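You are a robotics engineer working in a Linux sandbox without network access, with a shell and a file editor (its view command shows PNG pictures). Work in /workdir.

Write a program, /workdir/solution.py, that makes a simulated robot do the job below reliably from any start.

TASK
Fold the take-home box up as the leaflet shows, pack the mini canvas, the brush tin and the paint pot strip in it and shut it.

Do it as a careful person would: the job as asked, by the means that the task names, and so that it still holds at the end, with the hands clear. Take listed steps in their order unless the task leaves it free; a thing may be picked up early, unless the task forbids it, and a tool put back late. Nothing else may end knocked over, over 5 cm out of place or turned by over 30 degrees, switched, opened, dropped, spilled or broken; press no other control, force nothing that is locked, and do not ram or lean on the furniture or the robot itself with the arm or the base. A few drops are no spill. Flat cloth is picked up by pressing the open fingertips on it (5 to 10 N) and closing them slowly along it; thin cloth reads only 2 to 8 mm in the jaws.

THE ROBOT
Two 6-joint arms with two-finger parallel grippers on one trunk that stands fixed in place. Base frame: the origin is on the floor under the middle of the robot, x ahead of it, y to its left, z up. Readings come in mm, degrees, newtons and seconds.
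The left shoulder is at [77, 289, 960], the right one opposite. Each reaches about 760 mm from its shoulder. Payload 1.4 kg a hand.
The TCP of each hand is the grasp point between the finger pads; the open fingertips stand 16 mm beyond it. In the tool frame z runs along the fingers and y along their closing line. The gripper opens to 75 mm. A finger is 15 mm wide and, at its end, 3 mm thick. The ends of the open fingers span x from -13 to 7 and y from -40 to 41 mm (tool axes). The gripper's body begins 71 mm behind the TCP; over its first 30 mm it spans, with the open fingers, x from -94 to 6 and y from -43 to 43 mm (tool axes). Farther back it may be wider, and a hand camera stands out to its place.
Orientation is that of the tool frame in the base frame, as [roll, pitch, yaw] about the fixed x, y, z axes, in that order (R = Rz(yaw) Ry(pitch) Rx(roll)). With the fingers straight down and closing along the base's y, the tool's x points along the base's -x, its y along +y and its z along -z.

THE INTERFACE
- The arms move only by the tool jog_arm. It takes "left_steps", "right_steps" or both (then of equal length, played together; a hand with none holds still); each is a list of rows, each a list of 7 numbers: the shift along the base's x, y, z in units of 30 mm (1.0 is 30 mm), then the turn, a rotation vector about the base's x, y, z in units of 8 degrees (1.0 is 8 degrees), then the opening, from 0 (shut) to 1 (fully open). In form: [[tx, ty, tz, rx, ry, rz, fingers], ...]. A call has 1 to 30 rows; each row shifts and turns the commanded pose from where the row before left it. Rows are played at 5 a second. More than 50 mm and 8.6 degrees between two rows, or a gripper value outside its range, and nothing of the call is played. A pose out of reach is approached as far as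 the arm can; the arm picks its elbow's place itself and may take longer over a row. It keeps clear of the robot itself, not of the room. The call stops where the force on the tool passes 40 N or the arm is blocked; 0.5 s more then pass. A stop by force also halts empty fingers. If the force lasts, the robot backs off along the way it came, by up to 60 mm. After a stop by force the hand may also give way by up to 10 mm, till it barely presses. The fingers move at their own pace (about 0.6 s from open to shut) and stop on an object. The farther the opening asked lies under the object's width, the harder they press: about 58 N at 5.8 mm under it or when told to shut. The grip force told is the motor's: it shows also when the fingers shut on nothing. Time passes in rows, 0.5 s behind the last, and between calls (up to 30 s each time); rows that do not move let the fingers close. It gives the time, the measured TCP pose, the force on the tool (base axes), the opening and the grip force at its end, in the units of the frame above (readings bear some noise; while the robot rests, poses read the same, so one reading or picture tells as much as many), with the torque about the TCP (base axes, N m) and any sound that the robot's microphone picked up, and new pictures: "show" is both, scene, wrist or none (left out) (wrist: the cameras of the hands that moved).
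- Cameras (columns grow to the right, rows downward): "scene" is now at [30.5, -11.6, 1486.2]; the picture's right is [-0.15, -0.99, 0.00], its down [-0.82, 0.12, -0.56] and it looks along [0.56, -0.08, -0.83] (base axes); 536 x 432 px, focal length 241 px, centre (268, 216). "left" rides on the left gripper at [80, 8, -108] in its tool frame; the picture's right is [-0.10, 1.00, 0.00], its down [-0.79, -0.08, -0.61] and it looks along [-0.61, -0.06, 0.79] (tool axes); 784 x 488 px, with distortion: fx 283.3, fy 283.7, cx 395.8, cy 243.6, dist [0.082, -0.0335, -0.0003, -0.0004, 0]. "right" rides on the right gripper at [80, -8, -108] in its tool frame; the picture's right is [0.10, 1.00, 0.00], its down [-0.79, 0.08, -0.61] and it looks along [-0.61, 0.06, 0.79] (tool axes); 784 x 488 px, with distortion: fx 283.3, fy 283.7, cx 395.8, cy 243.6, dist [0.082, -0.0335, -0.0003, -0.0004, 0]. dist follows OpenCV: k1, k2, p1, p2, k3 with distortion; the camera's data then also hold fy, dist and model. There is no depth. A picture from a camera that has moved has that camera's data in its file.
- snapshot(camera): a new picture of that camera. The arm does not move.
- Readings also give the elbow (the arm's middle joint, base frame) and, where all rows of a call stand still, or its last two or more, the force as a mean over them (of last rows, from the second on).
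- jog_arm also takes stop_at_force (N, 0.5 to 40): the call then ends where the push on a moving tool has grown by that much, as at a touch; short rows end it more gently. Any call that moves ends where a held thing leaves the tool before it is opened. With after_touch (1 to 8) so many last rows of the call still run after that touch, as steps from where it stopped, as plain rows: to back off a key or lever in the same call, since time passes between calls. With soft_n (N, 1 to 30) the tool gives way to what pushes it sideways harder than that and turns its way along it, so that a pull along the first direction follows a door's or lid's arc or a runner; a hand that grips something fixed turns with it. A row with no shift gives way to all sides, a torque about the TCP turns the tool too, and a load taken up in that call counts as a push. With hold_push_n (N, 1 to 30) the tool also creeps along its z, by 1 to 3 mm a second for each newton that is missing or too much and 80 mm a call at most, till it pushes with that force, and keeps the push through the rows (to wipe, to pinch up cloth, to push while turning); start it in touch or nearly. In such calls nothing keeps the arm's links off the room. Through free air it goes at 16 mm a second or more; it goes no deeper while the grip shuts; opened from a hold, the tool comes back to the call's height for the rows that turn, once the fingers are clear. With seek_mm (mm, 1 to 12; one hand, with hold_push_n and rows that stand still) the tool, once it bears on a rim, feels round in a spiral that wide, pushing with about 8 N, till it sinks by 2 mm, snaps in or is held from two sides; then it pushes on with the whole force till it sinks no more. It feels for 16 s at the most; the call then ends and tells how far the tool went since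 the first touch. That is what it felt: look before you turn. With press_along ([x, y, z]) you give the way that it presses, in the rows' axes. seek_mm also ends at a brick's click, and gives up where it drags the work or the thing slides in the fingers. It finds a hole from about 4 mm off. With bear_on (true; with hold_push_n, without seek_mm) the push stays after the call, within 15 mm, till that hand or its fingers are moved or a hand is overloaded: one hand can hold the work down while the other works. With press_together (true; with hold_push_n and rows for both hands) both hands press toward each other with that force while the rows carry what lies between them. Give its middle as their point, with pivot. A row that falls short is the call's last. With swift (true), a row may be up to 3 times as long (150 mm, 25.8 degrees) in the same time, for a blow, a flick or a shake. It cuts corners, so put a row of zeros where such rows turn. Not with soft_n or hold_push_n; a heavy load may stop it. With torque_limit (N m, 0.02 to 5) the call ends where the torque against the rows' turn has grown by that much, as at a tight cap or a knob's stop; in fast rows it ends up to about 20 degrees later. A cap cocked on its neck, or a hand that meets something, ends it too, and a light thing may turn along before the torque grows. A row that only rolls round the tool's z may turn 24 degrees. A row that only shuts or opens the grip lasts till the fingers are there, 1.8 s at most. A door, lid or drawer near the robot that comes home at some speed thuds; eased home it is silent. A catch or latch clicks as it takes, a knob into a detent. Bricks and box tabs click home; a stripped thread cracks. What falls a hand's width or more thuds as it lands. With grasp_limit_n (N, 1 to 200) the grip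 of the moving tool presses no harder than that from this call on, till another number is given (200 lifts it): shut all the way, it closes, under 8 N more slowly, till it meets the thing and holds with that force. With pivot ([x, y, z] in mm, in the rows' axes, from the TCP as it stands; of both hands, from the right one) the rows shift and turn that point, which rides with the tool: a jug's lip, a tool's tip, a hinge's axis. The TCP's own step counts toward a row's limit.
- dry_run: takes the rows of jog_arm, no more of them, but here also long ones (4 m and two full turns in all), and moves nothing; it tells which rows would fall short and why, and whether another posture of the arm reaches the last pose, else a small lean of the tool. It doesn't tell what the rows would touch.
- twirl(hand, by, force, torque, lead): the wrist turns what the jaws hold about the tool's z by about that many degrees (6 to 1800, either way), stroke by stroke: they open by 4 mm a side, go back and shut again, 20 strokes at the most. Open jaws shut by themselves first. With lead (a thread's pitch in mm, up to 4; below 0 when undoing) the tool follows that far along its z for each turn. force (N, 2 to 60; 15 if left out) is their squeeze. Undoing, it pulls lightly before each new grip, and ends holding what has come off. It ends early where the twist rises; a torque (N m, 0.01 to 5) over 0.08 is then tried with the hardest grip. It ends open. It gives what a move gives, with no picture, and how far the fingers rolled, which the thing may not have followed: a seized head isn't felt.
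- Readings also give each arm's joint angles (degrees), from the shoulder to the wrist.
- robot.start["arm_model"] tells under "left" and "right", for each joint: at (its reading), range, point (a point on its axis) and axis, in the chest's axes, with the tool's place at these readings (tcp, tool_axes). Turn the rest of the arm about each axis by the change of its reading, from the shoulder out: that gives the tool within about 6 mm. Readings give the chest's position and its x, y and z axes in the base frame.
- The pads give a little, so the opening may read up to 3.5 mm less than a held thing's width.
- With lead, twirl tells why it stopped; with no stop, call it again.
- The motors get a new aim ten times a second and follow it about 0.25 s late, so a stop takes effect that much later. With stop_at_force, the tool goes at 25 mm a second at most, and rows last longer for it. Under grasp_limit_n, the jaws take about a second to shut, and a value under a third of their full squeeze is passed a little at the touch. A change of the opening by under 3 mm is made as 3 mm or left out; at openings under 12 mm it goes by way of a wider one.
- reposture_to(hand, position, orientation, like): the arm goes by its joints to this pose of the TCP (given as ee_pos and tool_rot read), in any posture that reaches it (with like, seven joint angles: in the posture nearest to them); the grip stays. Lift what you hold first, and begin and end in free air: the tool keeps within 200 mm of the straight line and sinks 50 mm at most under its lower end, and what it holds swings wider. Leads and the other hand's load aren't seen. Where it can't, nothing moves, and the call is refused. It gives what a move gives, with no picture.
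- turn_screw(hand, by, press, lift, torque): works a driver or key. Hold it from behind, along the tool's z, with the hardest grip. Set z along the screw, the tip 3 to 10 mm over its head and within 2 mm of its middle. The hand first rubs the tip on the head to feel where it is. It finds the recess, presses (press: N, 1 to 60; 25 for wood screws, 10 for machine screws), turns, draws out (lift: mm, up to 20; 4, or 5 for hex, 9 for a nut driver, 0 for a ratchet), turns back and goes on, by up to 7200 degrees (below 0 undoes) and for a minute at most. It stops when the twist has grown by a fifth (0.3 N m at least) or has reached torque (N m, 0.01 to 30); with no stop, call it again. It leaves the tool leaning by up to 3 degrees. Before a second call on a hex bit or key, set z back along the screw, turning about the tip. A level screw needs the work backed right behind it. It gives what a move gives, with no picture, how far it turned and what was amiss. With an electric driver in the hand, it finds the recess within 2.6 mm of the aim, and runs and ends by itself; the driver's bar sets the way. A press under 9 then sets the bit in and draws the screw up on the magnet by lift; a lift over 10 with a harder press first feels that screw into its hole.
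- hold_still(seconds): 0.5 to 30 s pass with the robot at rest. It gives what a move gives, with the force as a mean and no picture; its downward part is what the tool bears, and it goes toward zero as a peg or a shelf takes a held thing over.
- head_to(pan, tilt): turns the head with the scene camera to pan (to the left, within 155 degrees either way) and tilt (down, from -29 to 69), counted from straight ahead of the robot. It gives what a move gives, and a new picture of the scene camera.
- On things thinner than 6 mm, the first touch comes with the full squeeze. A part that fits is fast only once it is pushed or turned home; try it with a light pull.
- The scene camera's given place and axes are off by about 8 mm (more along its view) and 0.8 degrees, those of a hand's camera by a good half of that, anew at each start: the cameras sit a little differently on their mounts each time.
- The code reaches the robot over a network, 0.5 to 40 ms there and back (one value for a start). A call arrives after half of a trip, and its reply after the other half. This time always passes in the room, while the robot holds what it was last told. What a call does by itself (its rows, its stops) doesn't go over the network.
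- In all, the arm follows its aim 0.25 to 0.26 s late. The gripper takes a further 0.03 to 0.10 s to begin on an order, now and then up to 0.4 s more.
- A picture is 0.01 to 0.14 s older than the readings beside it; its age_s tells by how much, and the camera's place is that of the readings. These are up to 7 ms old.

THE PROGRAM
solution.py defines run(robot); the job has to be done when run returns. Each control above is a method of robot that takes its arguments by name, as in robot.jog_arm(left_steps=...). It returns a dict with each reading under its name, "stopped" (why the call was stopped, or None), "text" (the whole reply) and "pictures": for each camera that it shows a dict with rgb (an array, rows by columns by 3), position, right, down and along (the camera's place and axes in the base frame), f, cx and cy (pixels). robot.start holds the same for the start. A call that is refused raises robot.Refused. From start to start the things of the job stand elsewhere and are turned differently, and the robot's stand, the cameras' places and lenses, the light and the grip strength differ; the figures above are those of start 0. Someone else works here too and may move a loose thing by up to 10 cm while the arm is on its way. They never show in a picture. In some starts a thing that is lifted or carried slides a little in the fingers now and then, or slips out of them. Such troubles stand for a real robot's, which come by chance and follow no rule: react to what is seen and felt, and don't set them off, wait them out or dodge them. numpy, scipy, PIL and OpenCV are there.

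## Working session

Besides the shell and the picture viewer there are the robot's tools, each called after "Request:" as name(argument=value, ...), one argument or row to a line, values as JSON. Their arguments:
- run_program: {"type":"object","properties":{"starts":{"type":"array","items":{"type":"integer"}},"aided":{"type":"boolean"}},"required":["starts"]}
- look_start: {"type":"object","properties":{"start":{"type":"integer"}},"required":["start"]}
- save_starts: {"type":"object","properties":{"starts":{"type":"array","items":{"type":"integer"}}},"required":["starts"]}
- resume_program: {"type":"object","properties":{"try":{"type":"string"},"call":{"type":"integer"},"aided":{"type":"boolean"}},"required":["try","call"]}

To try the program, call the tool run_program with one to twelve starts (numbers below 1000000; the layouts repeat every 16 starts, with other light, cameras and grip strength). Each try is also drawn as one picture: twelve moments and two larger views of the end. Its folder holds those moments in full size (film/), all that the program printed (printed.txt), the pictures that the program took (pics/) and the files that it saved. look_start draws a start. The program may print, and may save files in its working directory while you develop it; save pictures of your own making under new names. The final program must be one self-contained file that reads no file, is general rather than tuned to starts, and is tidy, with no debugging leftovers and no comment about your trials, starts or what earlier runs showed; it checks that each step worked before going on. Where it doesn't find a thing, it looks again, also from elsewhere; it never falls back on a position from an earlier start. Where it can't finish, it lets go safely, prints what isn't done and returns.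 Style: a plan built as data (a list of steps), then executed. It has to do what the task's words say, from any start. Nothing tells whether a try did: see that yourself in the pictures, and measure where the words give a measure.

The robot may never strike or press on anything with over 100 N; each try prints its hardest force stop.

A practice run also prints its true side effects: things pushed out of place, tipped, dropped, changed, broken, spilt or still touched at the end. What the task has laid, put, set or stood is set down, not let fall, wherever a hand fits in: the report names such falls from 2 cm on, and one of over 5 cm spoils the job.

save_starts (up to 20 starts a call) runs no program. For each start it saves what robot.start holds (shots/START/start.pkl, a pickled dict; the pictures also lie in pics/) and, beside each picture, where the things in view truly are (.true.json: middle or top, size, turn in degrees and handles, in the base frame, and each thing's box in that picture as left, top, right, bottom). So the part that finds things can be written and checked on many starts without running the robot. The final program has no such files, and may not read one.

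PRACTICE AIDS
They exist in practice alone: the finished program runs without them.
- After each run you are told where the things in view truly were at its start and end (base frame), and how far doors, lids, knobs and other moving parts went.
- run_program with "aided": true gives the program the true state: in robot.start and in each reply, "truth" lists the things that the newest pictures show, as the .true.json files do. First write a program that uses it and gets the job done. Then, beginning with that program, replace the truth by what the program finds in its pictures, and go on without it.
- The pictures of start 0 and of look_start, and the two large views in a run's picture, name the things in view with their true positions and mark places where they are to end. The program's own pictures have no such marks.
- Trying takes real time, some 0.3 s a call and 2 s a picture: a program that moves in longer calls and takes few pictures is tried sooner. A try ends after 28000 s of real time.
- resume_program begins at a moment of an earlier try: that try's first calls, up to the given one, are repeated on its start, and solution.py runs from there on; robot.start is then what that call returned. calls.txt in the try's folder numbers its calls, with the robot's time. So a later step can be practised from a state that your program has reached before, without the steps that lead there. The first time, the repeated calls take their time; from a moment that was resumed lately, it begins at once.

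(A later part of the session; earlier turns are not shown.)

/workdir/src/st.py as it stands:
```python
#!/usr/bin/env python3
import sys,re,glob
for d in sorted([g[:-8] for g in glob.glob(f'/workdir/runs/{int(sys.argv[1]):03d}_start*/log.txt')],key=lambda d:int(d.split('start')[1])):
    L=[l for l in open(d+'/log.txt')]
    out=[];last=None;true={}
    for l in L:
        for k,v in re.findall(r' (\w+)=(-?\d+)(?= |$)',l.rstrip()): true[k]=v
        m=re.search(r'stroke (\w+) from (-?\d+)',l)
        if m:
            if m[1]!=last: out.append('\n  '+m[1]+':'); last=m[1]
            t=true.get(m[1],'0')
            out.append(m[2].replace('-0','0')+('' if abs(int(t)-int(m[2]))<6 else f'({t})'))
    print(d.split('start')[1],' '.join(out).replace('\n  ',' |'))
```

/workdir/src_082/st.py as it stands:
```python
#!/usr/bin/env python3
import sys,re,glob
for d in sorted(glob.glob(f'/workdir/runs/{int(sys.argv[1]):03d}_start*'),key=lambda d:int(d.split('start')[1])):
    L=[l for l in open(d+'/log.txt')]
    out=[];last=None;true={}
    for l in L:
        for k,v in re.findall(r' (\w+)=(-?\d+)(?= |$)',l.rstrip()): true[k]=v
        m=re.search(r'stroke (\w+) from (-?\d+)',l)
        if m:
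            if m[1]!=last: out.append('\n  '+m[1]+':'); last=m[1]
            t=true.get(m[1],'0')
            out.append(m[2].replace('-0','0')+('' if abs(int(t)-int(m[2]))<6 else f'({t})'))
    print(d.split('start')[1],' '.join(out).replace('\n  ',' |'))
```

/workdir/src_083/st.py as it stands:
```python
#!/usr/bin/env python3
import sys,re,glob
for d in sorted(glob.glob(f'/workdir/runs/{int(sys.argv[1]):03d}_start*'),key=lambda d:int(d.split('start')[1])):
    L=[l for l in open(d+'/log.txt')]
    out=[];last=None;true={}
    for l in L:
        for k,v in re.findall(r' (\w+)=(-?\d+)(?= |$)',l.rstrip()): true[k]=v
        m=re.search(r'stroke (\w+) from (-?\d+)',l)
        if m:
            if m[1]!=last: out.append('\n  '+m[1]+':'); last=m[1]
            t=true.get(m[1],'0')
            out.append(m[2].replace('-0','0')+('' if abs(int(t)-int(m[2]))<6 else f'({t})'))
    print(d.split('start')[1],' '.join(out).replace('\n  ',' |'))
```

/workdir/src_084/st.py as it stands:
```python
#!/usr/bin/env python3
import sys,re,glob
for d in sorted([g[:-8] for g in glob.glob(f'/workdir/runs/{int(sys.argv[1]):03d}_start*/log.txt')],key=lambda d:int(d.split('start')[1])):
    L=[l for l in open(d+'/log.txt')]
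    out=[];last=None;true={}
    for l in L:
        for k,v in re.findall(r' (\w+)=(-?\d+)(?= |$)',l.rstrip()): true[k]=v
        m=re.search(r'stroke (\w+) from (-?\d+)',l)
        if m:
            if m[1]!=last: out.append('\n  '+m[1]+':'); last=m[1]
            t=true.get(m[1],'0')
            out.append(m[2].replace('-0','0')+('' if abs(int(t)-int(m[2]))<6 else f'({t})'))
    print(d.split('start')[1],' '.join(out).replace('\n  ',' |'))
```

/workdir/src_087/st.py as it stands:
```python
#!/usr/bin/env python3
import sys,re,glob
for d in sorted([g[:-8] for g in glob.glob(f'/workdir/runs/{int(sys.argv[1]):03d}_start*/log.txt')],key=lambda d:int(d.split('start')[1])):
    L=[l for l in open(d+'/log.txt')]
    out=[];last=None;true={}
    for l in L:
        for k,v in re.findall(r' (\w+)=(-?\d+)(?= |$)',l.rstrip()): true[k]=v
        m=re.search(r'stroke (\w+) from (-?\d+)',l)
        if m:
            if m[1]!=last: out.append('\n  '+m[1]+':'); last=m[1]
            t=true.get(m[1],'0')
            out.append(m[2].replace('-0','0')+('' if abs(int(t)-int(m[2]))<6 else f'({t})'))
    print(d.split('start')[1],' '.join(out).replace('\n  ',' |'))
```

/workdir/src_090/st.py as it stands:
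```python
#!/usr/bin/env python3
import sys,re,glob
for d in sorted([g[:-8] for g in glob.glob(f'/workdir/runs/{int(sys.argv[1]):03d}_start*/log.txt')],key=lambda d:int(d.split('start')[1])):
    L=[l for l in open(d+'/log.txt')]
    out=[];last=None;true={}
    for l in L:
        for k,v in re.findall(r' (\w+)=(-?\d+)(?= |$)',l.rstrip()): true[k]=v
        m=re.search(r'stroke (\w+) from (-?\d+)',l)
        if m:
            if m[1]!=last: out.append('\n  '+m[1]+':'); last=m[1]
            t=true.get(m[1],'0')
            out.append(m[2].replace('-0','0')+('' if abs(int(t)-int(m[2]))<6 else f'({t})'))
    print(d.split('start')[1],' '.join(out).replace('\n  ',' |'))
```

Request:
run_program(
  starts=[64,65,66,78,73,75,76,68,69,71,74,67],
  aided=true,
)

```text
start 64: the program ran to its end; ended at 800 s after 494 calls; force stops 1, the hardest at 40 N; side effects: kit box inner is still touched; picture: runs/092_start64/film.png
truly, at the start (base frame, mm): take-home box middle [492.0, -295.0, 731.0], turned 171.0 degrees; mini canvas middle [486.0, 188.0, 738.0], turned 136.0 degrees; take-home box inside top [492.0, -296.0, 733.0], turned 171.0 degrees; brush tin middle [636.0, -44.0, 738.0], turned -51.0 degrees; paint pot strip middle [495.0, 9.0, 739.0], turned -96.0 degrees; take-home box right side middle [380.0, -277.0, 731.0], turned to -0.0 degrees (shut 90.0, open 0.0); take-home box right front ear middle [399.0, -161.0, 731.0], turned to -0.0 degrees (shut 90.0, open 0.0); take-home box right back ear middle [362.0, -393.0, 731.0], turned to 0.0 degrees (shut 90.0, open 0.0); take-home box front wall middle [511.0, -178.0, 731.0], turned to -0.0 degrees (shut 90.0, open 0.0); take-home box wall top middle [516.0, -148.0, 731.0],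 turned to -0.0 degrees (shut 90.0, open 0.0); take-home box inner wall middle [520.0, -119.0, 731.0], turned to -0.0 degrees (shut 90.0, open 0.0); take-home box back wall middle [473.0, -411.0, 731.0], turned to -0.0 degrees (shut 90.0, open 0.0); take-home box right lid wing middle [353.0, -510.0, 731.0], turned to 0.0 degrees (shut 90.0, open 0.0); take-home box left side middle [604.0, -313.0, 731.0], turned to -0.0 degrees (shut 90.0, open 0.0); take-home box left front ear middle [622.0, -196.0, 731.0], turned to -0.0 degrees (shut 90.0, open 0.0); take-home box lid middle [456.0, -523.0, 731.0], turned to 0.0 degrees (shut 90.0, open 0.0)
truly, at the end (base frame, mm): take-home box middle [445.0, -220.0, 732.0], turned -179.0 degrees; mini canvas middle [486.0, 188.0, 738.0], turned 136.0 degrees; take-home box inside top [445.0, -222.0, 733.0], turned -179.0 degrees; brush tin middle [507.0, 263.0, 738.0], turned -41.0 degrees; paint pot strip middle [392.0, 212.0, 739.0], turned -97.0 degrees; take-home box inner wall middle [442.0, -43.0, 731.0], turned to -0.3 degrees (shut 90.0, open 0.0); take-home box wall top middle [443.0, -72.0, 731.0], turned to 0.3 degrees (shut 90.0, open 0.0); take-home box right front ear middle [351.0, -104.0, 757.0], turned to -0.6 degrees (shut 90.0, open 0.0); take-home box front wall middle [443.0, -102.0, 732.0], turned to -0.1 degrees (shut 90.0, open 0.0); take-home box left front ear middle [544.0, -101.0, 754.0], turned to -1.5 degrees (shut 90.0, open 0.0); take-home box right side middle [353.0, -222.0, 758.0], turned to 77.8 degrees (shut 90.0, open 0.0); take-home box right back ear middle [383.0, -308.0, 764.0], turned to 93.7 degrees (shut 90.0, open 0.0); take-home box left back ear middle [521.0, -305.0, 769.0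], turned to 95.3 degrees (shut 90.0, open 0.0); take-home box back wall middle [447.0, -339.0, 732.0], turned to -0.0 degrees (shut 90.0, open 0.0); take-home box left side middle [545.0, -219.0, 755.0], turned to 59.3 degrees (shut 90.0, open 0.0); take-home box lid middle [448.0, -452.0, 732.0], turned to 0.0 degrees (shut 90.0, open 0.0)
truly, parts that move: take-home box right side turns from 90 (shut) to 0 (open) degrees: -0 at the start, -0.2 to 136.8 on the way, 77.8 at the end; take-home box right front ear turns from 90 (shut) to 0 (open) degrees: -0 at the start, -4.6 to 0.6 on the way, -0.6 at the end; take-home box right back ear turns from 90 (shut) to 0 (open) degrees: 0 at the start, -4.5 to 162.5 on the way, 93.7 at the end; take-home box front wall turns from 90 (shut) to 0 (open) degrees: -0 at the start, -5.5 to 0.6 on the way, -0.1 at the end; take-home box wall top turns from 90 (shut) to 0 (open) degrees: -0 at the start, -0.2 to 1.5 on the way, 0.3 at the end; take-home box inner wall turns from 90 (shut) to 0 (open) degrees: -0 at the start, -0.3 to 2.7 on the way, -0.3 at the end; take-home box back wall turns from 90 (shut) to 0 (open) degrees: -0 at the start, -0.3 to 1.3 on the way, -0 at the end; take-home box right lid wing turns from 90 (shut) to 0 (open) degrees: 0 at the start, 0 to 0 on the way, 0 at the end
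FAILED turn the far front ear in: Trouble('it did not come out right') [] t=800

start 65: the program ran to its end; ended at 1735 s after 1058 calls; force stops 3, the hardest at 40 N; side effects: none; picture: runs/092_start65/film.png
truly, at the start (base frame, mm): take-home box middle [472.0, -267.0, 731.0], turned -175.0 degrees; mini canvas middle [437.0, 260.0, 738.0], turned -158.0 degrees; take-home box inside top [472.0, -269.0, 733.0], turned -175.0 degrees; brush tin middle [569.0, 20.0, 738.0], turned -160.0 degrees; paint pot strip middle [434.0, 66.0, 739.0], turned -140.0 degrees; take-home box right front ear middle [350.0, -159.0, 731.0], turned to -0.0 degrees (shut 90.0, open 0.0); take-home box right side middle [359.0, -276.0, 731.0], turned to 0.0 degrees (shut 90.0, open 0.0); take-home box front wall middle [462.0, -149.0, 731.0], turned to -0.0 degrees (shut 90.0, open 0.0); take-home box wall top middle [460.0, -120.0, 731.0], turned to -0.0 degrees (shut 90.0, open 0.0); take-home box inner wall middle [458.0, -90.0, 731.0], turned to -0.0 degrees (shut 90.0, open 0.0); take-home box right back ear middle [369.0, -394.0, 731.0], turned to 0.0 degrees (shut 90.0, open 0.0); take-home box left front ear middle [575.0, -141.0, 731.0], turned to -0.0 degrees (shut 90.0, open 0.0); take-home box back wall middle [482.0, -385.0, 731.0], turned to -0.0 degrees (shut 90.0, open 0.0); take-home box left side middle [585.0, -258.0, 731.0], turned to 0.0 degrees (shut 90.0, open 0.0); take-home box left back ear middle [594.0, -375.0, 731.0], turned to 0.0 degrees (shut 90.0, open 0.0); take-home box right lid wing middle [389.0, -510.0, 731.0], turned to 0.0 degrees (shut 90.0, open 0.0)
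truly, at the end (base frame, mm): take-home box wall top middle [392.0, -6.0, 785.0], turned to 83.7 degrees (shut 90.0, open 0.0); take-home box front wall middle [392.0, -2.0, 758.0], turned to 89.5 degrees (shut 90.0, open 0.0); take-home box inner wall middle [393.0, -10.0, 759.0], turned to 95.5 degrees (shut 90.0, open 0.0); take-home box lid flap middle [393.0, -14.0, 756.0], turned to 85.4 degrees (shut 90.0, open 0.0); take-home box lid middle [399.0, -101.0, 781.0], turned to 94.4 degrees (shut 90.0, open 0.0); take-home box right side middle [312.0, -100.0, 758.0], turned to 89.7 degrees (shut 90.0, open 0.0); take-home box right lid wing middle [320.0, -104.0, 760.0], turned to 98.3 degrees (shut 90.0, open 0.0); take-home box right back ear middle [347.0, -186.0, 758.0], turned to 89.5 degrees (shut 90.0, open 0.0); take-home box back wall middle [404.0, -187.0, 758.0], turned to 87.8 degrees (shut 90.0, open 0.0); take-home box left side middle [485.0, -88.0, 758.0], turned to 89.7 degrees (shut 90.0, open 0.0)
truly, parts that move: take-home box right front ear turns from 90 (shut) to 0 (open) degrees: -0 at the start, -8.2 to 144.8 on the way, 89.6 at the end; take-home box right side turns from 90 (shut) to 0 (open) degrees: 0 at the start, -0.3 to 138.6 on the way, 89.7 at the end; take-home box front wall turns from 90 (shut) to 0 (open) degrees: -0 at the start, -0.8 to 92.7 on the way, 89.5 at the end; take-home box wall top turns from 90 (shut) to 0 (open) degrees: -0 at the start, -0.2 to 98 on the way, 83.7 at the end; take-home box inner wall turns from 90 (shut) to 0 (open) degrees: -0 at the start, -0 to 106.5 on the way, 95.5 at the end; take-home box right back ear turns from 90 (shut) to 0 (open) degrees: 0 at the start, -8.1 to 162.1 on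 the way, 89.5 at the end; take-home box left front ear turns from 90 (shut) to 0 (open) degrees: -0 at the start, -14.9 to 147.4 on the way, 90.9 at the end; take-home box back wall turns from 90 (shut) to 0 (open) degrees: -0 at the start, -2.1 to 90.5 on the way, 87.8 at the end
END [] t=1734

start 66: the program ran to its end; ended at 1788 s after 1081 calls; force stops 2, the hardest at 40 N; side effects: none; picture: runs/092_start66/film.png
truly, at the start (base frame, mm): take-home box middle [540.0, -190.0, 731.0], turned 153.0 degrees; mini canvas middle [454.0, 171.0, 738.0], turned -39.0 degrees; take-home box inside top [539.0, -191.0, 733.0], turned 153.0 degrees; brush tin middle [565.0, 235.0, 738.0], turned -8.0 degrees; paint pot strip middle [616.0, 61.0, 739.0], turned 130.0 degrees; take-home box right side middle [439.0, -138.0, 731.0], turned to 0.0 degrees (shut 90.0, open 0.0); take-home box right back ear middle [385.0, -243.0, 731.0], turned to 0.0 degrees (shut 90.0, open 0.0); take-home box right front ear middle [493.0, -34.0, 731.0], turned to -0.0 degrees (shut 90.0, open 0.0); take-home box right lid wing middle [341.0, -352.0, 731.0], turned to 0.0 degrees (shut 90.0, open 0.0); take-home box back wall middle [486.0, -295.0, 731.0], turned to -0.0 degrees (shut 90.0, open 0.0); take-home box front wall middle [593.0, -84.0, 731.0], turned to -0.0 degrees (shut 90.0, open 0.0); take-home box inner wall middle [620.0, -32.0, 731.0], turned to -0.0 degrees (shut 90.0, open 0.0); take-home box wall top middle [607.0, -58.0, 731.0], turned to -0.0 degrees (shut 90.0, open 0.0); take-home box lid middle [434.0, -396.0, 731.0], turned to 0.0 degrees (shut 90.0, open 0.0)
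truly, at the end (base frame, mm): take-home box wall top middle [441.0, -12.0, 785.0], turned to 82.8 degrees (shut 90.0, open 0.0); take-home box front wall middle [441.0, -9.0, 758.0], turned to 89.5 degrees (shut 90.0, open 0.0); take-home box inner wall middle [441.0, -16.0, 759.0], turned to 96.3 degrees (shut 90.0, open 0.0); take-home box lid flap middle [441.0, -20.0, 756.0], turned to 85.4 degrees (shut 90.0, open 0.0); take-home box lid middle [444.0, -107.0, 781.0], turned to 94.4 degrees (shut 90.0, open 0.0); take-home box right side middle [357.0, -103.0, 758.0], turned to 89.7 degrees (shut 90.0, open 0.0); take-home box right lid wing middle [365.0, -107.0, 760.0], turned to 98.0 degrees (shut 90.0, open 0.0); take-home box right back ear middle [390.0, -191.0, 758.0], turned to 89.6 degrees (shut 90.0, open 0.0); take-home box left side middle [531.0, -97.0, 758.0], turned to 89.7 degrees (shut 90.0, open 0.0); take-home box back wall middle [447.0, -193.0, 758.0], turned to 87.8 degrees (shut 90.0, open 0.0)
truly, parts that move: take-home box right side turns from 90 (shut) to 0 (open) degrees: 0 at the start, -0.2 to 129.5 on the way, 89.7 at the end; take-home box right back ear turns from 90 (shut) to 0 (open) degrees: 0 at the start, -0.2 to 163 on the way, 89.6 at the end; take-home box right front ear turns from 90 (shut) to 0 (open) degrees: -0 at the start, -0 to 146.3 on the way, 89.6 at the end; take-home box right lid wing turns from 90 (shut) to 0 (open) degrees: 0 at the start, 0 to 168.6 on the way, 98 at the end; take-home box back wall turns from 90 (shut) to 0 (open) degrees: -0 at the start, -2.1 to 90.6 on the way, 87.8 at the end; take-home box front wall turns from 90 (shut) to 0 (open) degrees: -0 at the start, -3.3 to 93.6 on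 the way, 89.5 at the end; take-home box inner wall turns from 90 (shut) to 0 (open) degrees: -0 at the start, -0 to 106.6 on the way, 96.3 at the end; take-home box wall top turns from 90 (shut) to 0 (open) degrees: -0 at the start, -0.3 to 98.2 on the way, 82.8 at the end
END [] t=1787

start 78: the simulator could not run this start; take another

start 73: the program ran to its end; ended at 1482 s after 886 calls; force stops 3, the hardest at 53 N; side effects: none; picture: runs/092_start73/film.png
truly, at the start (base frame, mm): take-home box middle [443.0, -136.0, 731.0], turned -171.0 degrees; mini canvas middle [403.0, 215.0, 738.0], turned 66.0 degrees; take-home box inside top [444.0, -137.0, 733.0], turned -171.0 degrees; brush tin middle [552.0, 249.0, 738.0], turned 57.0 degrees; paint pot strip middle [486.0, 120.0, 739.0], turned 19.0 degrees; take-home box right side middle [332.0, -153.0, 731.0], turned to -0.0 degrees (shut 90.0, open 0.0); take-home box right front ear middle [314.0, -37.0, 731.0], turned to -0.0 degrees (shut 90.0, open 0.0); take-home box front wall middle [425.0, -19.0, 731.0], turned to -0.0 degrees (shut 90.0, open 0.0); take-home box wall top middle [421.0, 11.0, 731.0], turned to -0.0 degrees (shut 90.0, open 0.0); take-home box right back ear middle [350.0, -269.0, 731.0], turned to 0.0 degrees (shut 90.0, open 0.0); take-home box inner wall middle [416.0, 40.0, 731.0], turned to -0.0 degrees (shut 90.0, open 0.0); take-home box back wall middle [461.0, -253.0, 731.0], turned to -0.0 degrees (shut 90.0, open 0.0); take-home box left side middle [555.0, -118.0, 731.0], turned to 0.0 degrees (shut 90.0, open 0.0); take-home box left front ear middle [537.0, -2.0, 731.0], turned to -0.0 degrees (shut 90.0, open 0.0);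 take-home box left back ear middle [573.0, -235.0, 731.0], turned to 0.0 degrees (shut 90.0, open 0.0); take-home box right lid wing middle [378.0, -383.0, 731.0], turned to 0.0 degrees (shut 90.0, open 0.0)
truly, at the end (base frame, mm): take-home box wall top middle [392.0, -16.0, 785.0], turned to 80.8 degrees (shut 90.0, open 0.0); take-home box front wall middle [392.0, -12.0, 758.0], turned to 89.5 degrees (shut 90.0, open 0.0); take-home box inner wall middle [392.0, -20.0, 759.0], turned to 98.3 degrees (shut 90.0, open 0.0); take-home box lid flap middle [392.0, -24.0, 756.0], turned to 85.4 degrees (shut 90.0, open 0.0); take-home box right back ear middle [344.0, -195.0, 758.0], turned to 89.7 degrees (shut 90.0, open 0.0); take-home box lid middle [397.0, -111.0, 781.0], turned to 94.4 degrees (shut 90.0, open 0.0); take-home box right side middle [310.0, -109.0, 758.0], turned to 89.7 degrees (shut 90.0, open 0.0); take-home box right lid wing middle [317.0, -113.0, 760.0], turned to 96.2 degrees (shut 90.0, open 0.0); take-home box back wall middle [402.0, -197.0, 758.0], turned to 87.8 degrees (shut 90.0, open 0.0); take-home box left side middle [483.0, -100.0, 758.0], turned to 89.7 degrees (shut 90.0, open 0.0)
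truly, parts that move: take-home box right side turns from 90 (shut) to 0 (open) degrees: -0 at the start, -0 to 125.6 on the way, 89.7 at the end; take-home box right front ear turns from 90 (shut) to 0 (open) degrees: -0 at the start, -0 to 145.5 on the way, 89.6 at the end; take-home box front wall turns from 90 (shut) to 0 (open) degrees: -0 at the start, -2.2 to 93.4 on the way, 89.5 at the end; take-home box wall top turns from 90 (shut) to 0 (open) degrees: -0 at the start, -0.3 to 98 on the way, 80.8 at the end; take-home box right back ear turns from 90 (shut) to 0 (open) degrees: 0 at the start, 0 to 162.2 on the way, 89.7 at the end; take-home box inner wall turns from 90 (shut) to 0 (open) degrees: -0 at the start, -0 to 109.1 on the way, 98.3 at the end; take-home box back wall turns from 90 (shut) to 0 (open) degrees: -0 at the start, -1.3 to 90.6 on the way, 87.8 at the end; take-home box left side turns from 90 (shut) to 0 (open) degrees: 0 at the start, 0 to 134.8 on the way, 89.7 at the end
END [] t=1482

start 75: the program ran to its end; ended at 1663 s after 1038 calls; force stops 2, the hardest at 40 N; side effects: none; picture: runs/092_start75/film.png
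truly, at the start (base frame, mm): take-home box middle [405.0, -307.0, 731.0], turned -167.0 degrees; mini canvas middle [482.0, 162.0, 738.0], turned 135.0 degrees; take-home box inside top [405.0, -308.0, 733.0], turned -167.0 degrees; brush tin middle [512.0, 32.0, 738.0], turned -72.0 degrees; paint pot strip middle [395.0, -15.0, 739.0], turned 152.0 degrees; take-home box front wall middle [379.0, -191.0, 731.0], turned to -0.0 degrees (shut 90.0, open 0.0); take-home box wall top middle [373.0, -162.0, 731.0], turned to -0.0 degrees (shut 90.0, open 0.0); take-home box inner wall middle [366.0, -133.0, 731.0], turned to -0.0 degrees (shut 90.0, open 0.0); take-home box right front ear middle [269.0, -217.0, 731.0], turned to -0.0 degrees (shut 90.0, open 0.0); take-home box right side middle [295.0, -331.0, 731.0], turned to 0.0 degrees (shut 90.0, open 0.0); take-home box left front ear middle [490.0, -168.0, 731.0], turned to -0.0 degrees (shut 90.0, open 0.0); take-home box left side middle [516.0, -282.0, 731.0], turned to 0.0 degrees (shut 90.0, open 0.0); take-home box back wall middle [431.0, -422.0, 731.0], turned to -0.0 degrees (shut 90.0, open 0.0); take-home box right back ear middle [320.0, -446.0, 731.0], turned to 0.0 degrees (shut 90.0, open 0.0); take-home box left back ear middle [541.0, -397.0, 731.0], turned to 0.0 degrees (shut 90.0, open 0.0); take-home box lid middle [455.0, -533.0, 731.0], turned to 0.0 degrees (shut 90.0, open 0.0)
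truly, at the end (base frame, mm): take-home box middle [380.0, -119.0, 731.0], turned -172.0 degrees; mini canvas middle [424.0, -125.0, 741.0], turned 97.0 degrees; take-home box inside top [381.0, -121.0, 733.0], turned -172.0 degrees; brush tin middle [367.0, -131.0, 741.0], turned 96.0 degrees; paint pot strip middle [309.0, 176.0, 739.0], turned 102.0 degrees; take-home box right back ear middle [335.0, -213.0, 759.0], turned to 91.8 degrees (shut 90.0, open 0.0); take-home box right side middle [294.0, -131.0, 758.0], turned to 88.7 degrees (shut 90.0, open 0.0); take-home box left back ear middle [450.0, -198.0, 759.0], turned to 91.0 degrees (shut 90.0, open 0.0); take-home box wall top middle [368.0, -31.0, 785.0], turned to 80.4 degrees (shut 90.0, open 0.0); take-home box back wall middle [396.0, -236.0, 732.0], turned to 0.0 degrees (shut 90.0, open 0.0); take-home box inner wall middle [369.0, -35.0, 760.0], turned to 98.8 degrees (shut 90.0, open 0.0); take-home box left side middle [467.0, -107.0, 758.0], turned to 88.7 degrees (shut 90.0, open 0.0); take-home box front wall middle [368.0, -28.0, 758.0], turned to 89.5 degrees (shut 90.0, open 0.0); take-home box right lid wing middle [334.0, -362.0, 752.0], turned to 97.8 degrees (shut 90.0, open 0.0); take-home box lid middle [412.0, -348.0, 732.0], turned to -0.0 degrees (shut 90.0, open 0.0); take-home box left lid wing middle [490.0, -341.0, 752.0], turned to 98.7 degrees (shut 90.0, open 0.0)
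truly, parts that move: take-home box front wall turns from 90 (shut) to 0 (open) degrees: -0 at the start, -2 to 93.7 on the way, 89.5 at the end; take-home box wall top turns from 90 (shut) to 0 (open) degrees: -0 at the start, -0.3 to 98.6 on the way, 80.4 at the end; take-home box inner wall turns from 90 (shut) to 0 (open) degrees: -0 at the start, -0 to 106.2 on the way, 98.8 at the end; take-home box right front ear turns from 90 (shut) to 0 (open) degrees: -0 at the start, -5.9 to 144.9 on the way, 89.6 at the end; take-home box right side turns from 90 (shut) to 0 (open) degrees: 0 at the start, 0 to 137.5 on the way, 88.7 at the end; take-home box left front ear turns from 90 (shut) to 0 (open) degrees: -0 at the start, -1.3 to 147.7 on the way, 89.6 at the end; take-home box left side turns from 90 (shut) to 0 (open) degrees: 0 at the start, 0 to 134.1 on the way, 88.7 at the end; take-home box back wall turns from 90 (shut) to 0 (open) degrees: -0 at the start, -1.9 to 1.5 on the way, 0 at the end
FAILED pack the paint pot strip: Trouble(Trouble('the paint pot strip is not where it seems')) [] t=1663

start 76: the simulator could not run this start; take another

start 68: the simulator could not run this start; take another

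start 69: the simulator could not run this start; take another

start 71: the program ran to its end; ended at 1570 s after 924 calls; force stops 1, the hardest at 40 N; side effects: none; picture: runs/092_start71/film.png
truly, at the start (base frame, mm): take-home box middle [386.0, -205.0, 731.0], turned -168.0 degrees; mini canvas middle [400.0, 185.0, 738.0], turned -24.0 degrees; take-home box inside top [386.0, -206.0, 733.0], turned -168.0 degrees; brush tin middle [494.0, 116.0, 738.0], turned -85.0 degrees; paint pot strip middle [319.0, 74.0, 739.0], turned -110.0 degrees; take-home box front wall middle [362.0, -89.0, 731.0], turned to -0.0 degrees (shut 90.0, open 0.0); take-home box wall top middle [356.0, -60.0, 731.0], turned to -0.0 degrees (shut 90.0, open 0.0); take-home box right side middle [275.0, -228.0, 731.0], turned to -0.0 degrees (shut 90.0, open 0.0); take-home box right front ear middle [251.0, -113.0, 731.0], turned to -0.0 degrees (shut 90.0, open 0.0); take-home box inner wall middle [350.0, -31.0, 731.0], turned to -0.0 degrees (shut 90.0, open 0.0); take-home box left side middle [497.0, -182.0, 731.0], turned to 0.0 degrees (shut 90.0, open 0.0); take-home box left front ear middle [473.0, -66.0, 731.0], turned to -0.0 degrees (shut 90.0, open 0.0); take-home box back wall middle [410.0, -320.0, 731.0], turned to -0.0 degrees (shut 90.0, open 0.0); take-home box right back ear middle [299.0, -343.0, 731.0], turned to 0.0 degrees (shut 90.0, open 0.0); take-home box left back ear middle [521.0, -297.0, 731.0], turned to 0.0 degrees (shut 90.0, open 0.0); take-home box lid middle [433.0, -431.0, 731.0], turned to 0.0 degrees (shut 90.0, open 0.0)
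truly, at the end (base frame, mm): take-home box wall top middle [383.0, -21.0, 785.0], turned to 83.2 degrees (shut 90.0, open 0.0); take-home box front wall middle [383.0, -17.0, 758.0], turned to 89.5 degrees (shut 90.0, open 0.0); take-home box inner wall middle [383.0, -24.0, 759.0], turned to 96.0 degrees (shut 90.0, open 0.0); take-home box lid flap middle [383.0, -29.0, 756.0], turned to 85.4 degrees (shut 90.0, open 0.0); take-home box right side middle [297.0, -110.0, 758.0], turned to 89.7 degrees (shut 90.0, open 0.0); take-home box lid middle [384.0, -116.0, 781.0], turned to 94.4 degrees (shut 90.0, open 0.0); take-home box right lid wing middle [303.0, -114.0, 760.0], turned to 92.4 degrees (shut 90.0, open 0.0); take-home box right back ear middle [328.0, -198.0, 758.0], turned to 89.5 degrees (shut 90.0, open 0.0); take-home box back wall middle [385.0, -202.0, 758.0], turned to 87.8 degrees (shut 90.0, open 0.0); take-home box left side middle [471.0, -108.0, 758.0], turned to 89.7 degrees (shut 90.0, open 0.0); box leaflet middle [691.0, 83.0, 863.0], turned -88.0 degrees
truly, parts that move: take-home box front wall turns from 90 (shut) to 0 (open) degrees: -0 at the start, -1 to 93.1 on the way, 89.5 at the end; take-home box wall top turns from 90 (shut) to 0 (open) degrees: -0 at the start, -0.3 to 97.9 on the way, 83.2 at the end; take-home box right side turns from 90 (shut) to 0 (open) degrees: -0 at the start, -0 to 135 on the way, 89.7 at the end; take-home box right front ear turns from 90 (shut) to 0 (open) degrees: -0 at the start, -1.5 to 144.5 on the way, 89.6 at the end; take-home box inner wall turns from 90 (shut) to 0 (open) degrees: -0 at the start, -0 to 100.9 on the way, 96 at the end; take-home box left side turns from 90 (shut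) to 0 (open) degrees: 0 at the start, 0 to 131.8 on the way, 89.7 at the end; take-home box left front ear turns from 90 (shut) to 0 (open) degrees: -0 at the start, -1.2 to 147.3 on the way, 90.8 at the end; take-home box back wall turns from 90 (shut) to 0 (open) degrees: -0 at the start, -1.2 to 90.6 on the way, 87.8 at the end
END [] t=1570

start 74: the program ran to its end; ended at 1611 s after 986 calls; force stops 2, the hardest at 40 N; side effects: none; picture: runs/092_start74/film.png
truly, at the start (base frame, mm): take-home box middle [346.0, -82.0, 731.0], turned -173.0 degrees; mini canvas middle [264.0, 315.0, 738.0], turned 123.0 degrees; take-home box inside top [346.0, -84.0, 733.0], turned -173.0 degrees; brush tin middle [402.0, 279.0, 738.0], turned 113.0 degrees; paint pot strip middle [403.0, 147.0, 739.0], turned 165.0 degrees; take-home box right front ear middle [219.0, 21.0, 731.0], turned to -0.0 degrees (shut 90.0, open 0.0); take-home box right side middle [234.0, -96.0, 731.0], turned to 0.0 degrees (shut 90.0, open 0.0); take-home box front wall middle [331.0, 35.0, 731.0], turned to -0.0 degrees (shut 90.0, open 0.0); take-home box wall top middle [328.0, 65.0, 731.0], turned to -0.0 degrees (shut 90.0, open 0.0); take-home box inner wall middle [324.0, 94.0, 731.0], turned to -0.0 degrees (shut 90.0, open 0.0); take-home box right back ear middle [248.0, -213.0, 731.0], turned to 0.0 degrees (shut 90.0, open 0.0); take-home box left front ear middle [444.0, 49.0, 731.0], turned to -0.0 degrees (shut 90.0, open 0.0); take-home box left side middle [458.0, -68.0, 731.0], turned to 0.0 degrees (shut 90.0, open 0.0); take-home box back wall middle [360.0, -199.0, 731.0], turned to -0.0 degrees (shut 90.0, open 0.0); take-home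 box left back ear middle [473.0, -185.0, 731.0], turned to 0.0 degrees (shut 90.0, open 0.0); take-home box right lid wing middle [273.0, -328.0, 731.0], turned to 0.0 degrees (shut 90.0, open 0.0)
truly, at the end (base frame, mm): take-home box middle [355.0, -171.0, 731.0], turned -172.0 degrees; mini canvas middle [392.0, -170.0, 741.0], turned -82.0 degrees; take-home box inside top [355.0, -172.0, 733.0], turned -172.0 degrees; brush tin middle [341.0, -185.0, 741.0], turned -80.0 degrees; paint pot strip middle [298.0, -192.0, 742.0], turned -78.0 degrees; take-home box lid flap middle [364.0, -230.0, 958.0], turned to 5.0 degrees (shut 90.0, open 0.0); take-home box right lid wing middle [287.0, -257.0, 852.0], turned to 95.2 degrees (shut 90.0, open 0.0); take-home box lid middle [369.0, -266.0, 856.0], turned to 56.3 degrees (shut 90.0, open 0.0); take-home box left lid wing middle [445.0, -234.0, 852.0], turned to 94.9 degrees (shut 90.0, open 0.0); take-home box right back ear middle [311.0, -267.0, 758.0], turned to 89.2 degrees (shut 90.0, open 0.0); take-home box right side middle [269.0, -183.0, 758.0], turned to 89.1 degrees (shut 90.0, open 0.0); take-home box back wall middle [371.0, -277.0, 753.0], turned to 52.4 degrees (shut 90.0, open 0.0); take-home box left back ear middle [425.0, -250.0, 758.0], turned to 89.2 degrees (shut 90.0, open 0.0); take-home box wall top middle [342.0, -83.0, 785.0], turned to 82.7 degrees (shut 90.0, open 0.0); take-home box left side middle [441.0, -158.0, 758.0], turned to 89.1 degrees (shut 90.0, open 0.0); take-home box inner wall middle [343.0, -87.0, 759.0], turned to 96.4 degrees (shut 90.0, open 0.0)
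truly, parts that move: take-home box right front ear turns from 90 (shut) to 0 (open) degrees: -0 at the start, -0.3 to 144.5 on the way, 89.6 at the end; take-home box right side turns from 90 (shut) to 0 (open) degrees: 0 at the start, 0 to 134.1 on the way, 89.1 at the end; take-home box front wall turns from 90 (shut) to 0 (open) degrees: -0 at the start, -0.7 to 93.5 on the way, 89.5 at the end; take-home box wall top turns from 90 (shut) to 0 (open) degrees: -0 at the start, -0.3 to 97.9 on the way, 82.7 at the end; take-home box inner wall turns from 90 (shut) to 0 (open) degrees: -0 at the start, -0 to 109 on the way, 96.4 at the end; take-home box right back ear turns from 90 (shut) to 0 (open) degrees: 0 at the start, -0.3 to 161.6 on the way, 89.2 at the end; take-home box left front ear turns from 90 (shut) to 0 (open) degrees: -0 at the start, -1 to 146.8 on the way, 90.8 at the end; take-home box left side turns from 90 (shut) to 0 (open) degrees: 0 at the start, 0 to 133.8 on the way, 89.1 at the end
FAILED shut the lid: Trouble(Trouble('the right hand cannot reach [ 384. -346. 1022.] [-20.9  29.3  61.4  97.   61.1 -30. ]')) [] t=1611

start 67: the program ran to its end; ended at 1404 s after 879 calls; force stops 3, the hardest at 40 N; side effects: none; picture: runs/092_start67/film.png
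truly, at the start (base frame, mm): take-home box middle [417.0, -124.0, 731.0], turned 177.0 degrees; mini canvas middle [399.0, 162.0, 738.0], turned -160.0 degrees; take-home box inside top [417.0, -126.0, 733.0], turned 177.0 degrees; brush tin middle [417.0, 246.0, 738.0], turned 3.0 degrees; paint pot strip middle [281.0, 88.0, 739.0], turned -134.0 degrees; take-home box right side middle [304.0, -118.0, 731.0], turned to 0.0 degrees (shut 90.0, open 0.0); take-home box right back ear middle [298.0, -235.0, 731.0], turned to 0.0 degrees (shut 90.0, open 0.0); take-home box back wall middle [411.0, -242.0, 731.0], turned to -0.0 degrees (shut 90.0, open 0.0); take-home box inner wall middle [427.0, 54.0, 731.0], turned to -0.0 degrees (shut 90.0, open 0.0); take-home box wall top middle [425.0, 24.0, 731.0], turned to -0.0 degrees (shut 90.0, open 0.0); take-home box right front ear middle [311.0, 0.0, 731.0], turned to -0.0 degrees (shut 90.0, open 0.0); take-home box front wall middle [423.0, -6.0, 731.0], turned to -0.0 degrees (shut 90.0, open 0.0); take-home box left side middle [530.0, -130.0, 731.0], turned to 0.0 degrees (shut 90.0, open 0.0); take-home box left back ear middle [524.0, -247.0, 731.0], turned to 0.0 degrees (shut 90.0, open 0.0); take-home box right lid wing middle [302.0, -353.0, 731.0], turned to 0.0 degrees (shut 90.0, open 0.0); take-home box lid middle [405.0, -355.0, 731.0], turned to 0.0 degrees (shut 90.0, open 0.0)
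truly, at the end (base frame, mm): take-home box wall top middle [378.0, -6.0, 785.0], turned to 82.7 degrees (shut 90.0, open 0.0); take-home box front wall middle [378.0, -2.0, 758.0], turned to 89.5 degrees (shut 90.0, open 0.0); take-home box inner wall middle [378.0, -9.0, 759.0], turned to 96.5 degrees (shut 90.0, open 0.0); take-home box lid flap middle [378.0, -14.0, 756.0], turned to 85.4 degrees (shut 90.0, open 0.0); take-home box right side middle [291.0, -94.0, 758.0], turned to 89.7 degrees (shut 90.0, open 0.0); take-home box lid middle [378.0, -101.0, 781.0], turned to 94.4 degrees (shut 90.0, open 0.0); take-home box right lid wing middle [295.0, -98.0, 760.0], turned to 88.1 degrees (shut 90.0, open 0.0); take-home box right back ear middle [320.0, -182.0, 758.0], turned to 89.7 degrees (shut 90.0, open 0.0); take-home box back wall middle [378.0, -187.0, 758.0], turned to 87.8 degrees (shut 90.0, open 0.0); take-home box left side middle [465.0, -94.0, 758.0], turned to 89.7 degrees (shut 90.0, open 0.0); box leaflet middle [657.0, 44.0, 863.0], turned -90.0 degrees; figure leaflet middle [661.0, -425.0, 863.0], turned 90.0 degrees
truly, parts that move: take-home box right side turns from 90 (shut) to 0 (open) degrees: 0 at the start, 0 to 135.3 on the way, 89.7 at the end; take-home box right back ear turns from 90 (shut) to 0 (open) degrees: 0 at the start, -1.8 to 160.9 on the way, 89.7 at the end; take-home box back wall turns from 90 (shut) to 0 (open) degrees: -0 at the start, -1.6 to 90.6 on the way, 87.8 at the end; take-home box inner wall turns from 90 (shut) to 0 (open) degrees: -0 at the start, -0 to 108 on the way, 96.5 at the end; take-home box wall top turns from 90 (shut) to 0 (open) degrees: -0 at the start, -0.3 to 98.3 on the way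, 82.7 at the end; take-home box right front ear turns from 90 (shut) to 0 (open) degrees: -0 at the start, -1.8 to 145.3 on the way, 89.6 at the end; take-home box front wall turns from 90 (shut) to 0 (open) degrees: -0 at the start, -1.5 to 92.9 on the way, 89.5 at the end; take-home box left side turns from 90 (shut) to 0 (open) degrees: 0 at the start, -0.3 to 134.2 on the way, 89.7 at the end
END [] t=1404
```

```bash
cd /workdir/src; python3 st.py 92; grep -h real ../runs/092*/log.txt; echo; awk '/== turn the near back/{p=1} p' ../runs/092_start64/log.txt | cut -c1-170 | tail -60
```

```text
64  |sideF: 0 67  |sideN: 0 30 61
65  |sideF: 0  |sideN: 0 68  |flap: -1  |wingF: 0 61 82  |wingN: 1 32 11 79
66  |sideF: -1  |sideN: 1 38  |flap: -1  |wingF: 1 85  |wingN: 0 74
67  |sideF: 0 20(26)  |sideN: 0  |flap: -1  |wingF: 1 74  |wingN: 0
68  |sideF: 0  |sideN: 0  |flap: -1  |wingF: 1 83  |wingN: 0 6(0)
71  |sideF: 0  |sideN: 0  |flap: -1  |wingF: 1 73 73 85  |wingN: 0 82
73  |sideF: 0 67  |sideN: 0 65  |flap: -1  |wingF: 0 73  |wingN: 1 76
74  |sideF: 0  |sideN: 0  |flap: -1  |wingF: 1 74  |wingN: 0 6 80
75  |sideF: 0  |sideN: 0  |flap: -1 48  |wingF: 1 85  |wingN: 0 82
real 04:00:58 - 04:22:01
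real 03:59:23 - 04:57:07
real 03:59:18 - 04:58:29
real 04:00:07 - 04:48:02
real 04:00:54 - 04:46:21
real 04:00:57 - 04:52:27
real 04:00:05 - 04:50:32
real 03:59:23 - 04:56:23
real 03:59:23 - 04:53:25

CKPT 8 375 == turn the near back ear in t=598
377 aim [182|88%] r 0.2,0.1,0.1,0.1,-0.7,0.2 
382 lag [1. 8.] box=444,-222,731,180,0
383 lag [2. 7.] 
384 lag [3. 5.] 
391 look [387,336|90,88%] off=1.5,0.6,0.1  box=442,-220,731,180,0
394 aim [356|91%] l 0.1,0.1,-0.0,0.6,-0.8,-0.0 
396 hold l 57,-187,3 e=2,1,-1/-0,-0,-0 F=3,-2,20 g=0.0/42 
398 aim [163|92%] r 0.2,-0.2,0.0,-0.4,0.4,0.3 
401 grip r 90,118,31 e=3,0,-1/-1,-0,0 F=0,-2,2 g=2.1/43 sideN=89 box=440,-221,732,180,0
405 top r 75,57,32 e=-4,-2,0/-1,0,-0 F=-3,-2,-1 g=2.3/44 sideN=88 bearN=162 front=-6 top=1 inner=3 back=1 box=443,-220,734,181,1
414 look [375,307,263|92,89,88%] off=2.5,-0.3,-0.1  sideN=78 bearN=94 front=-1 inner=0 box=444,-220,732,181,0
CKPT 9 414 == turn the far back ear in t=666
416 aim [142|79%] r 0.5,0.1,-0.1,-1.4,-0.3,-0.3 
421 grip r -91,139,43 e=-4,1,11/0,1,-0 F=-1,-0,-0 g=1.9/58 sideF=86
425 top r -75,34,44 e=-1,-6,12/-0,0,-0 F=4,-2,6 g=1.7/58 sideF=87 bearF=166 top=0
434 look [349,323,204|92,86,91%] off=1.5,-0.8,0.0 sideF:71/74 bearF:100/95 sideF=74 bearF=95 back=0
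CKPT 10 434 == turn the far front ear in t=708
436 aim [230|90%] r 0.7,0.4,-0.0,-3.3,-4.6,0.4 
441 grip r -78,-138,66 e=-11,-4,34/-1,4,0 F=-2,-2,-0 g=0.0/44 sideF=59 fearF=-1
449 unexplained wingF 1 
449 look [231,328,153|55,90,75%] off=1.3,-0.5,0.0 sideF:67/59 wingF:28/0 
451 aim [230|93%] r 1.0,0.3,-0.1,-0.5,-5.7,1.4 
456 grip r -68,-136,32 e=-1,-2,-0/-0,0,0 F=-2,-1,-1 g=0.0/42 
464 unexplained wingF 28 
464 look [376,327,31|90,90,15%] off=1.4,-0.7,0.0 wingF:4/0 
   tight right 11 3
466 aim [226|89%] r 1.1,-0.1,0.1,1.4,-4.5,2.4 
471 grip r -65,-133,29 e=1,0,-3/0,-0,-0 F=2,1,0 g=0.0/44 
479 look [397,340,195|93,91,89%] off=1.5,-1.0,0.1 wingF:4/0 
481 aim [218|88%] r 1.6,-1.1,-0.1,6.7,-1.7,7.8 
486 grip r -68,-133,34 e=-1,1,1/-0,-0,0 F=4,1,0 g=0.0/44 
494 look [402,330,122|92,91,50%] off=2.0,-0.6,0.1 fearF:2/-2 wingF:4/0 
Traceback (most recent call last):
  File "solution.py", line 2240, in dev
    perform(job, step)
    ~~~~~~~^^^^^^^^^^^
  File "solution.py", line 2079, in perform
    raise Trouble(trouble)
<run_path>.Trouble: it did not come out right
FAILED turn the far front ear in: Trouble('it did not come out right') [] t=800
real 04:00:58 - 04:22:01
```

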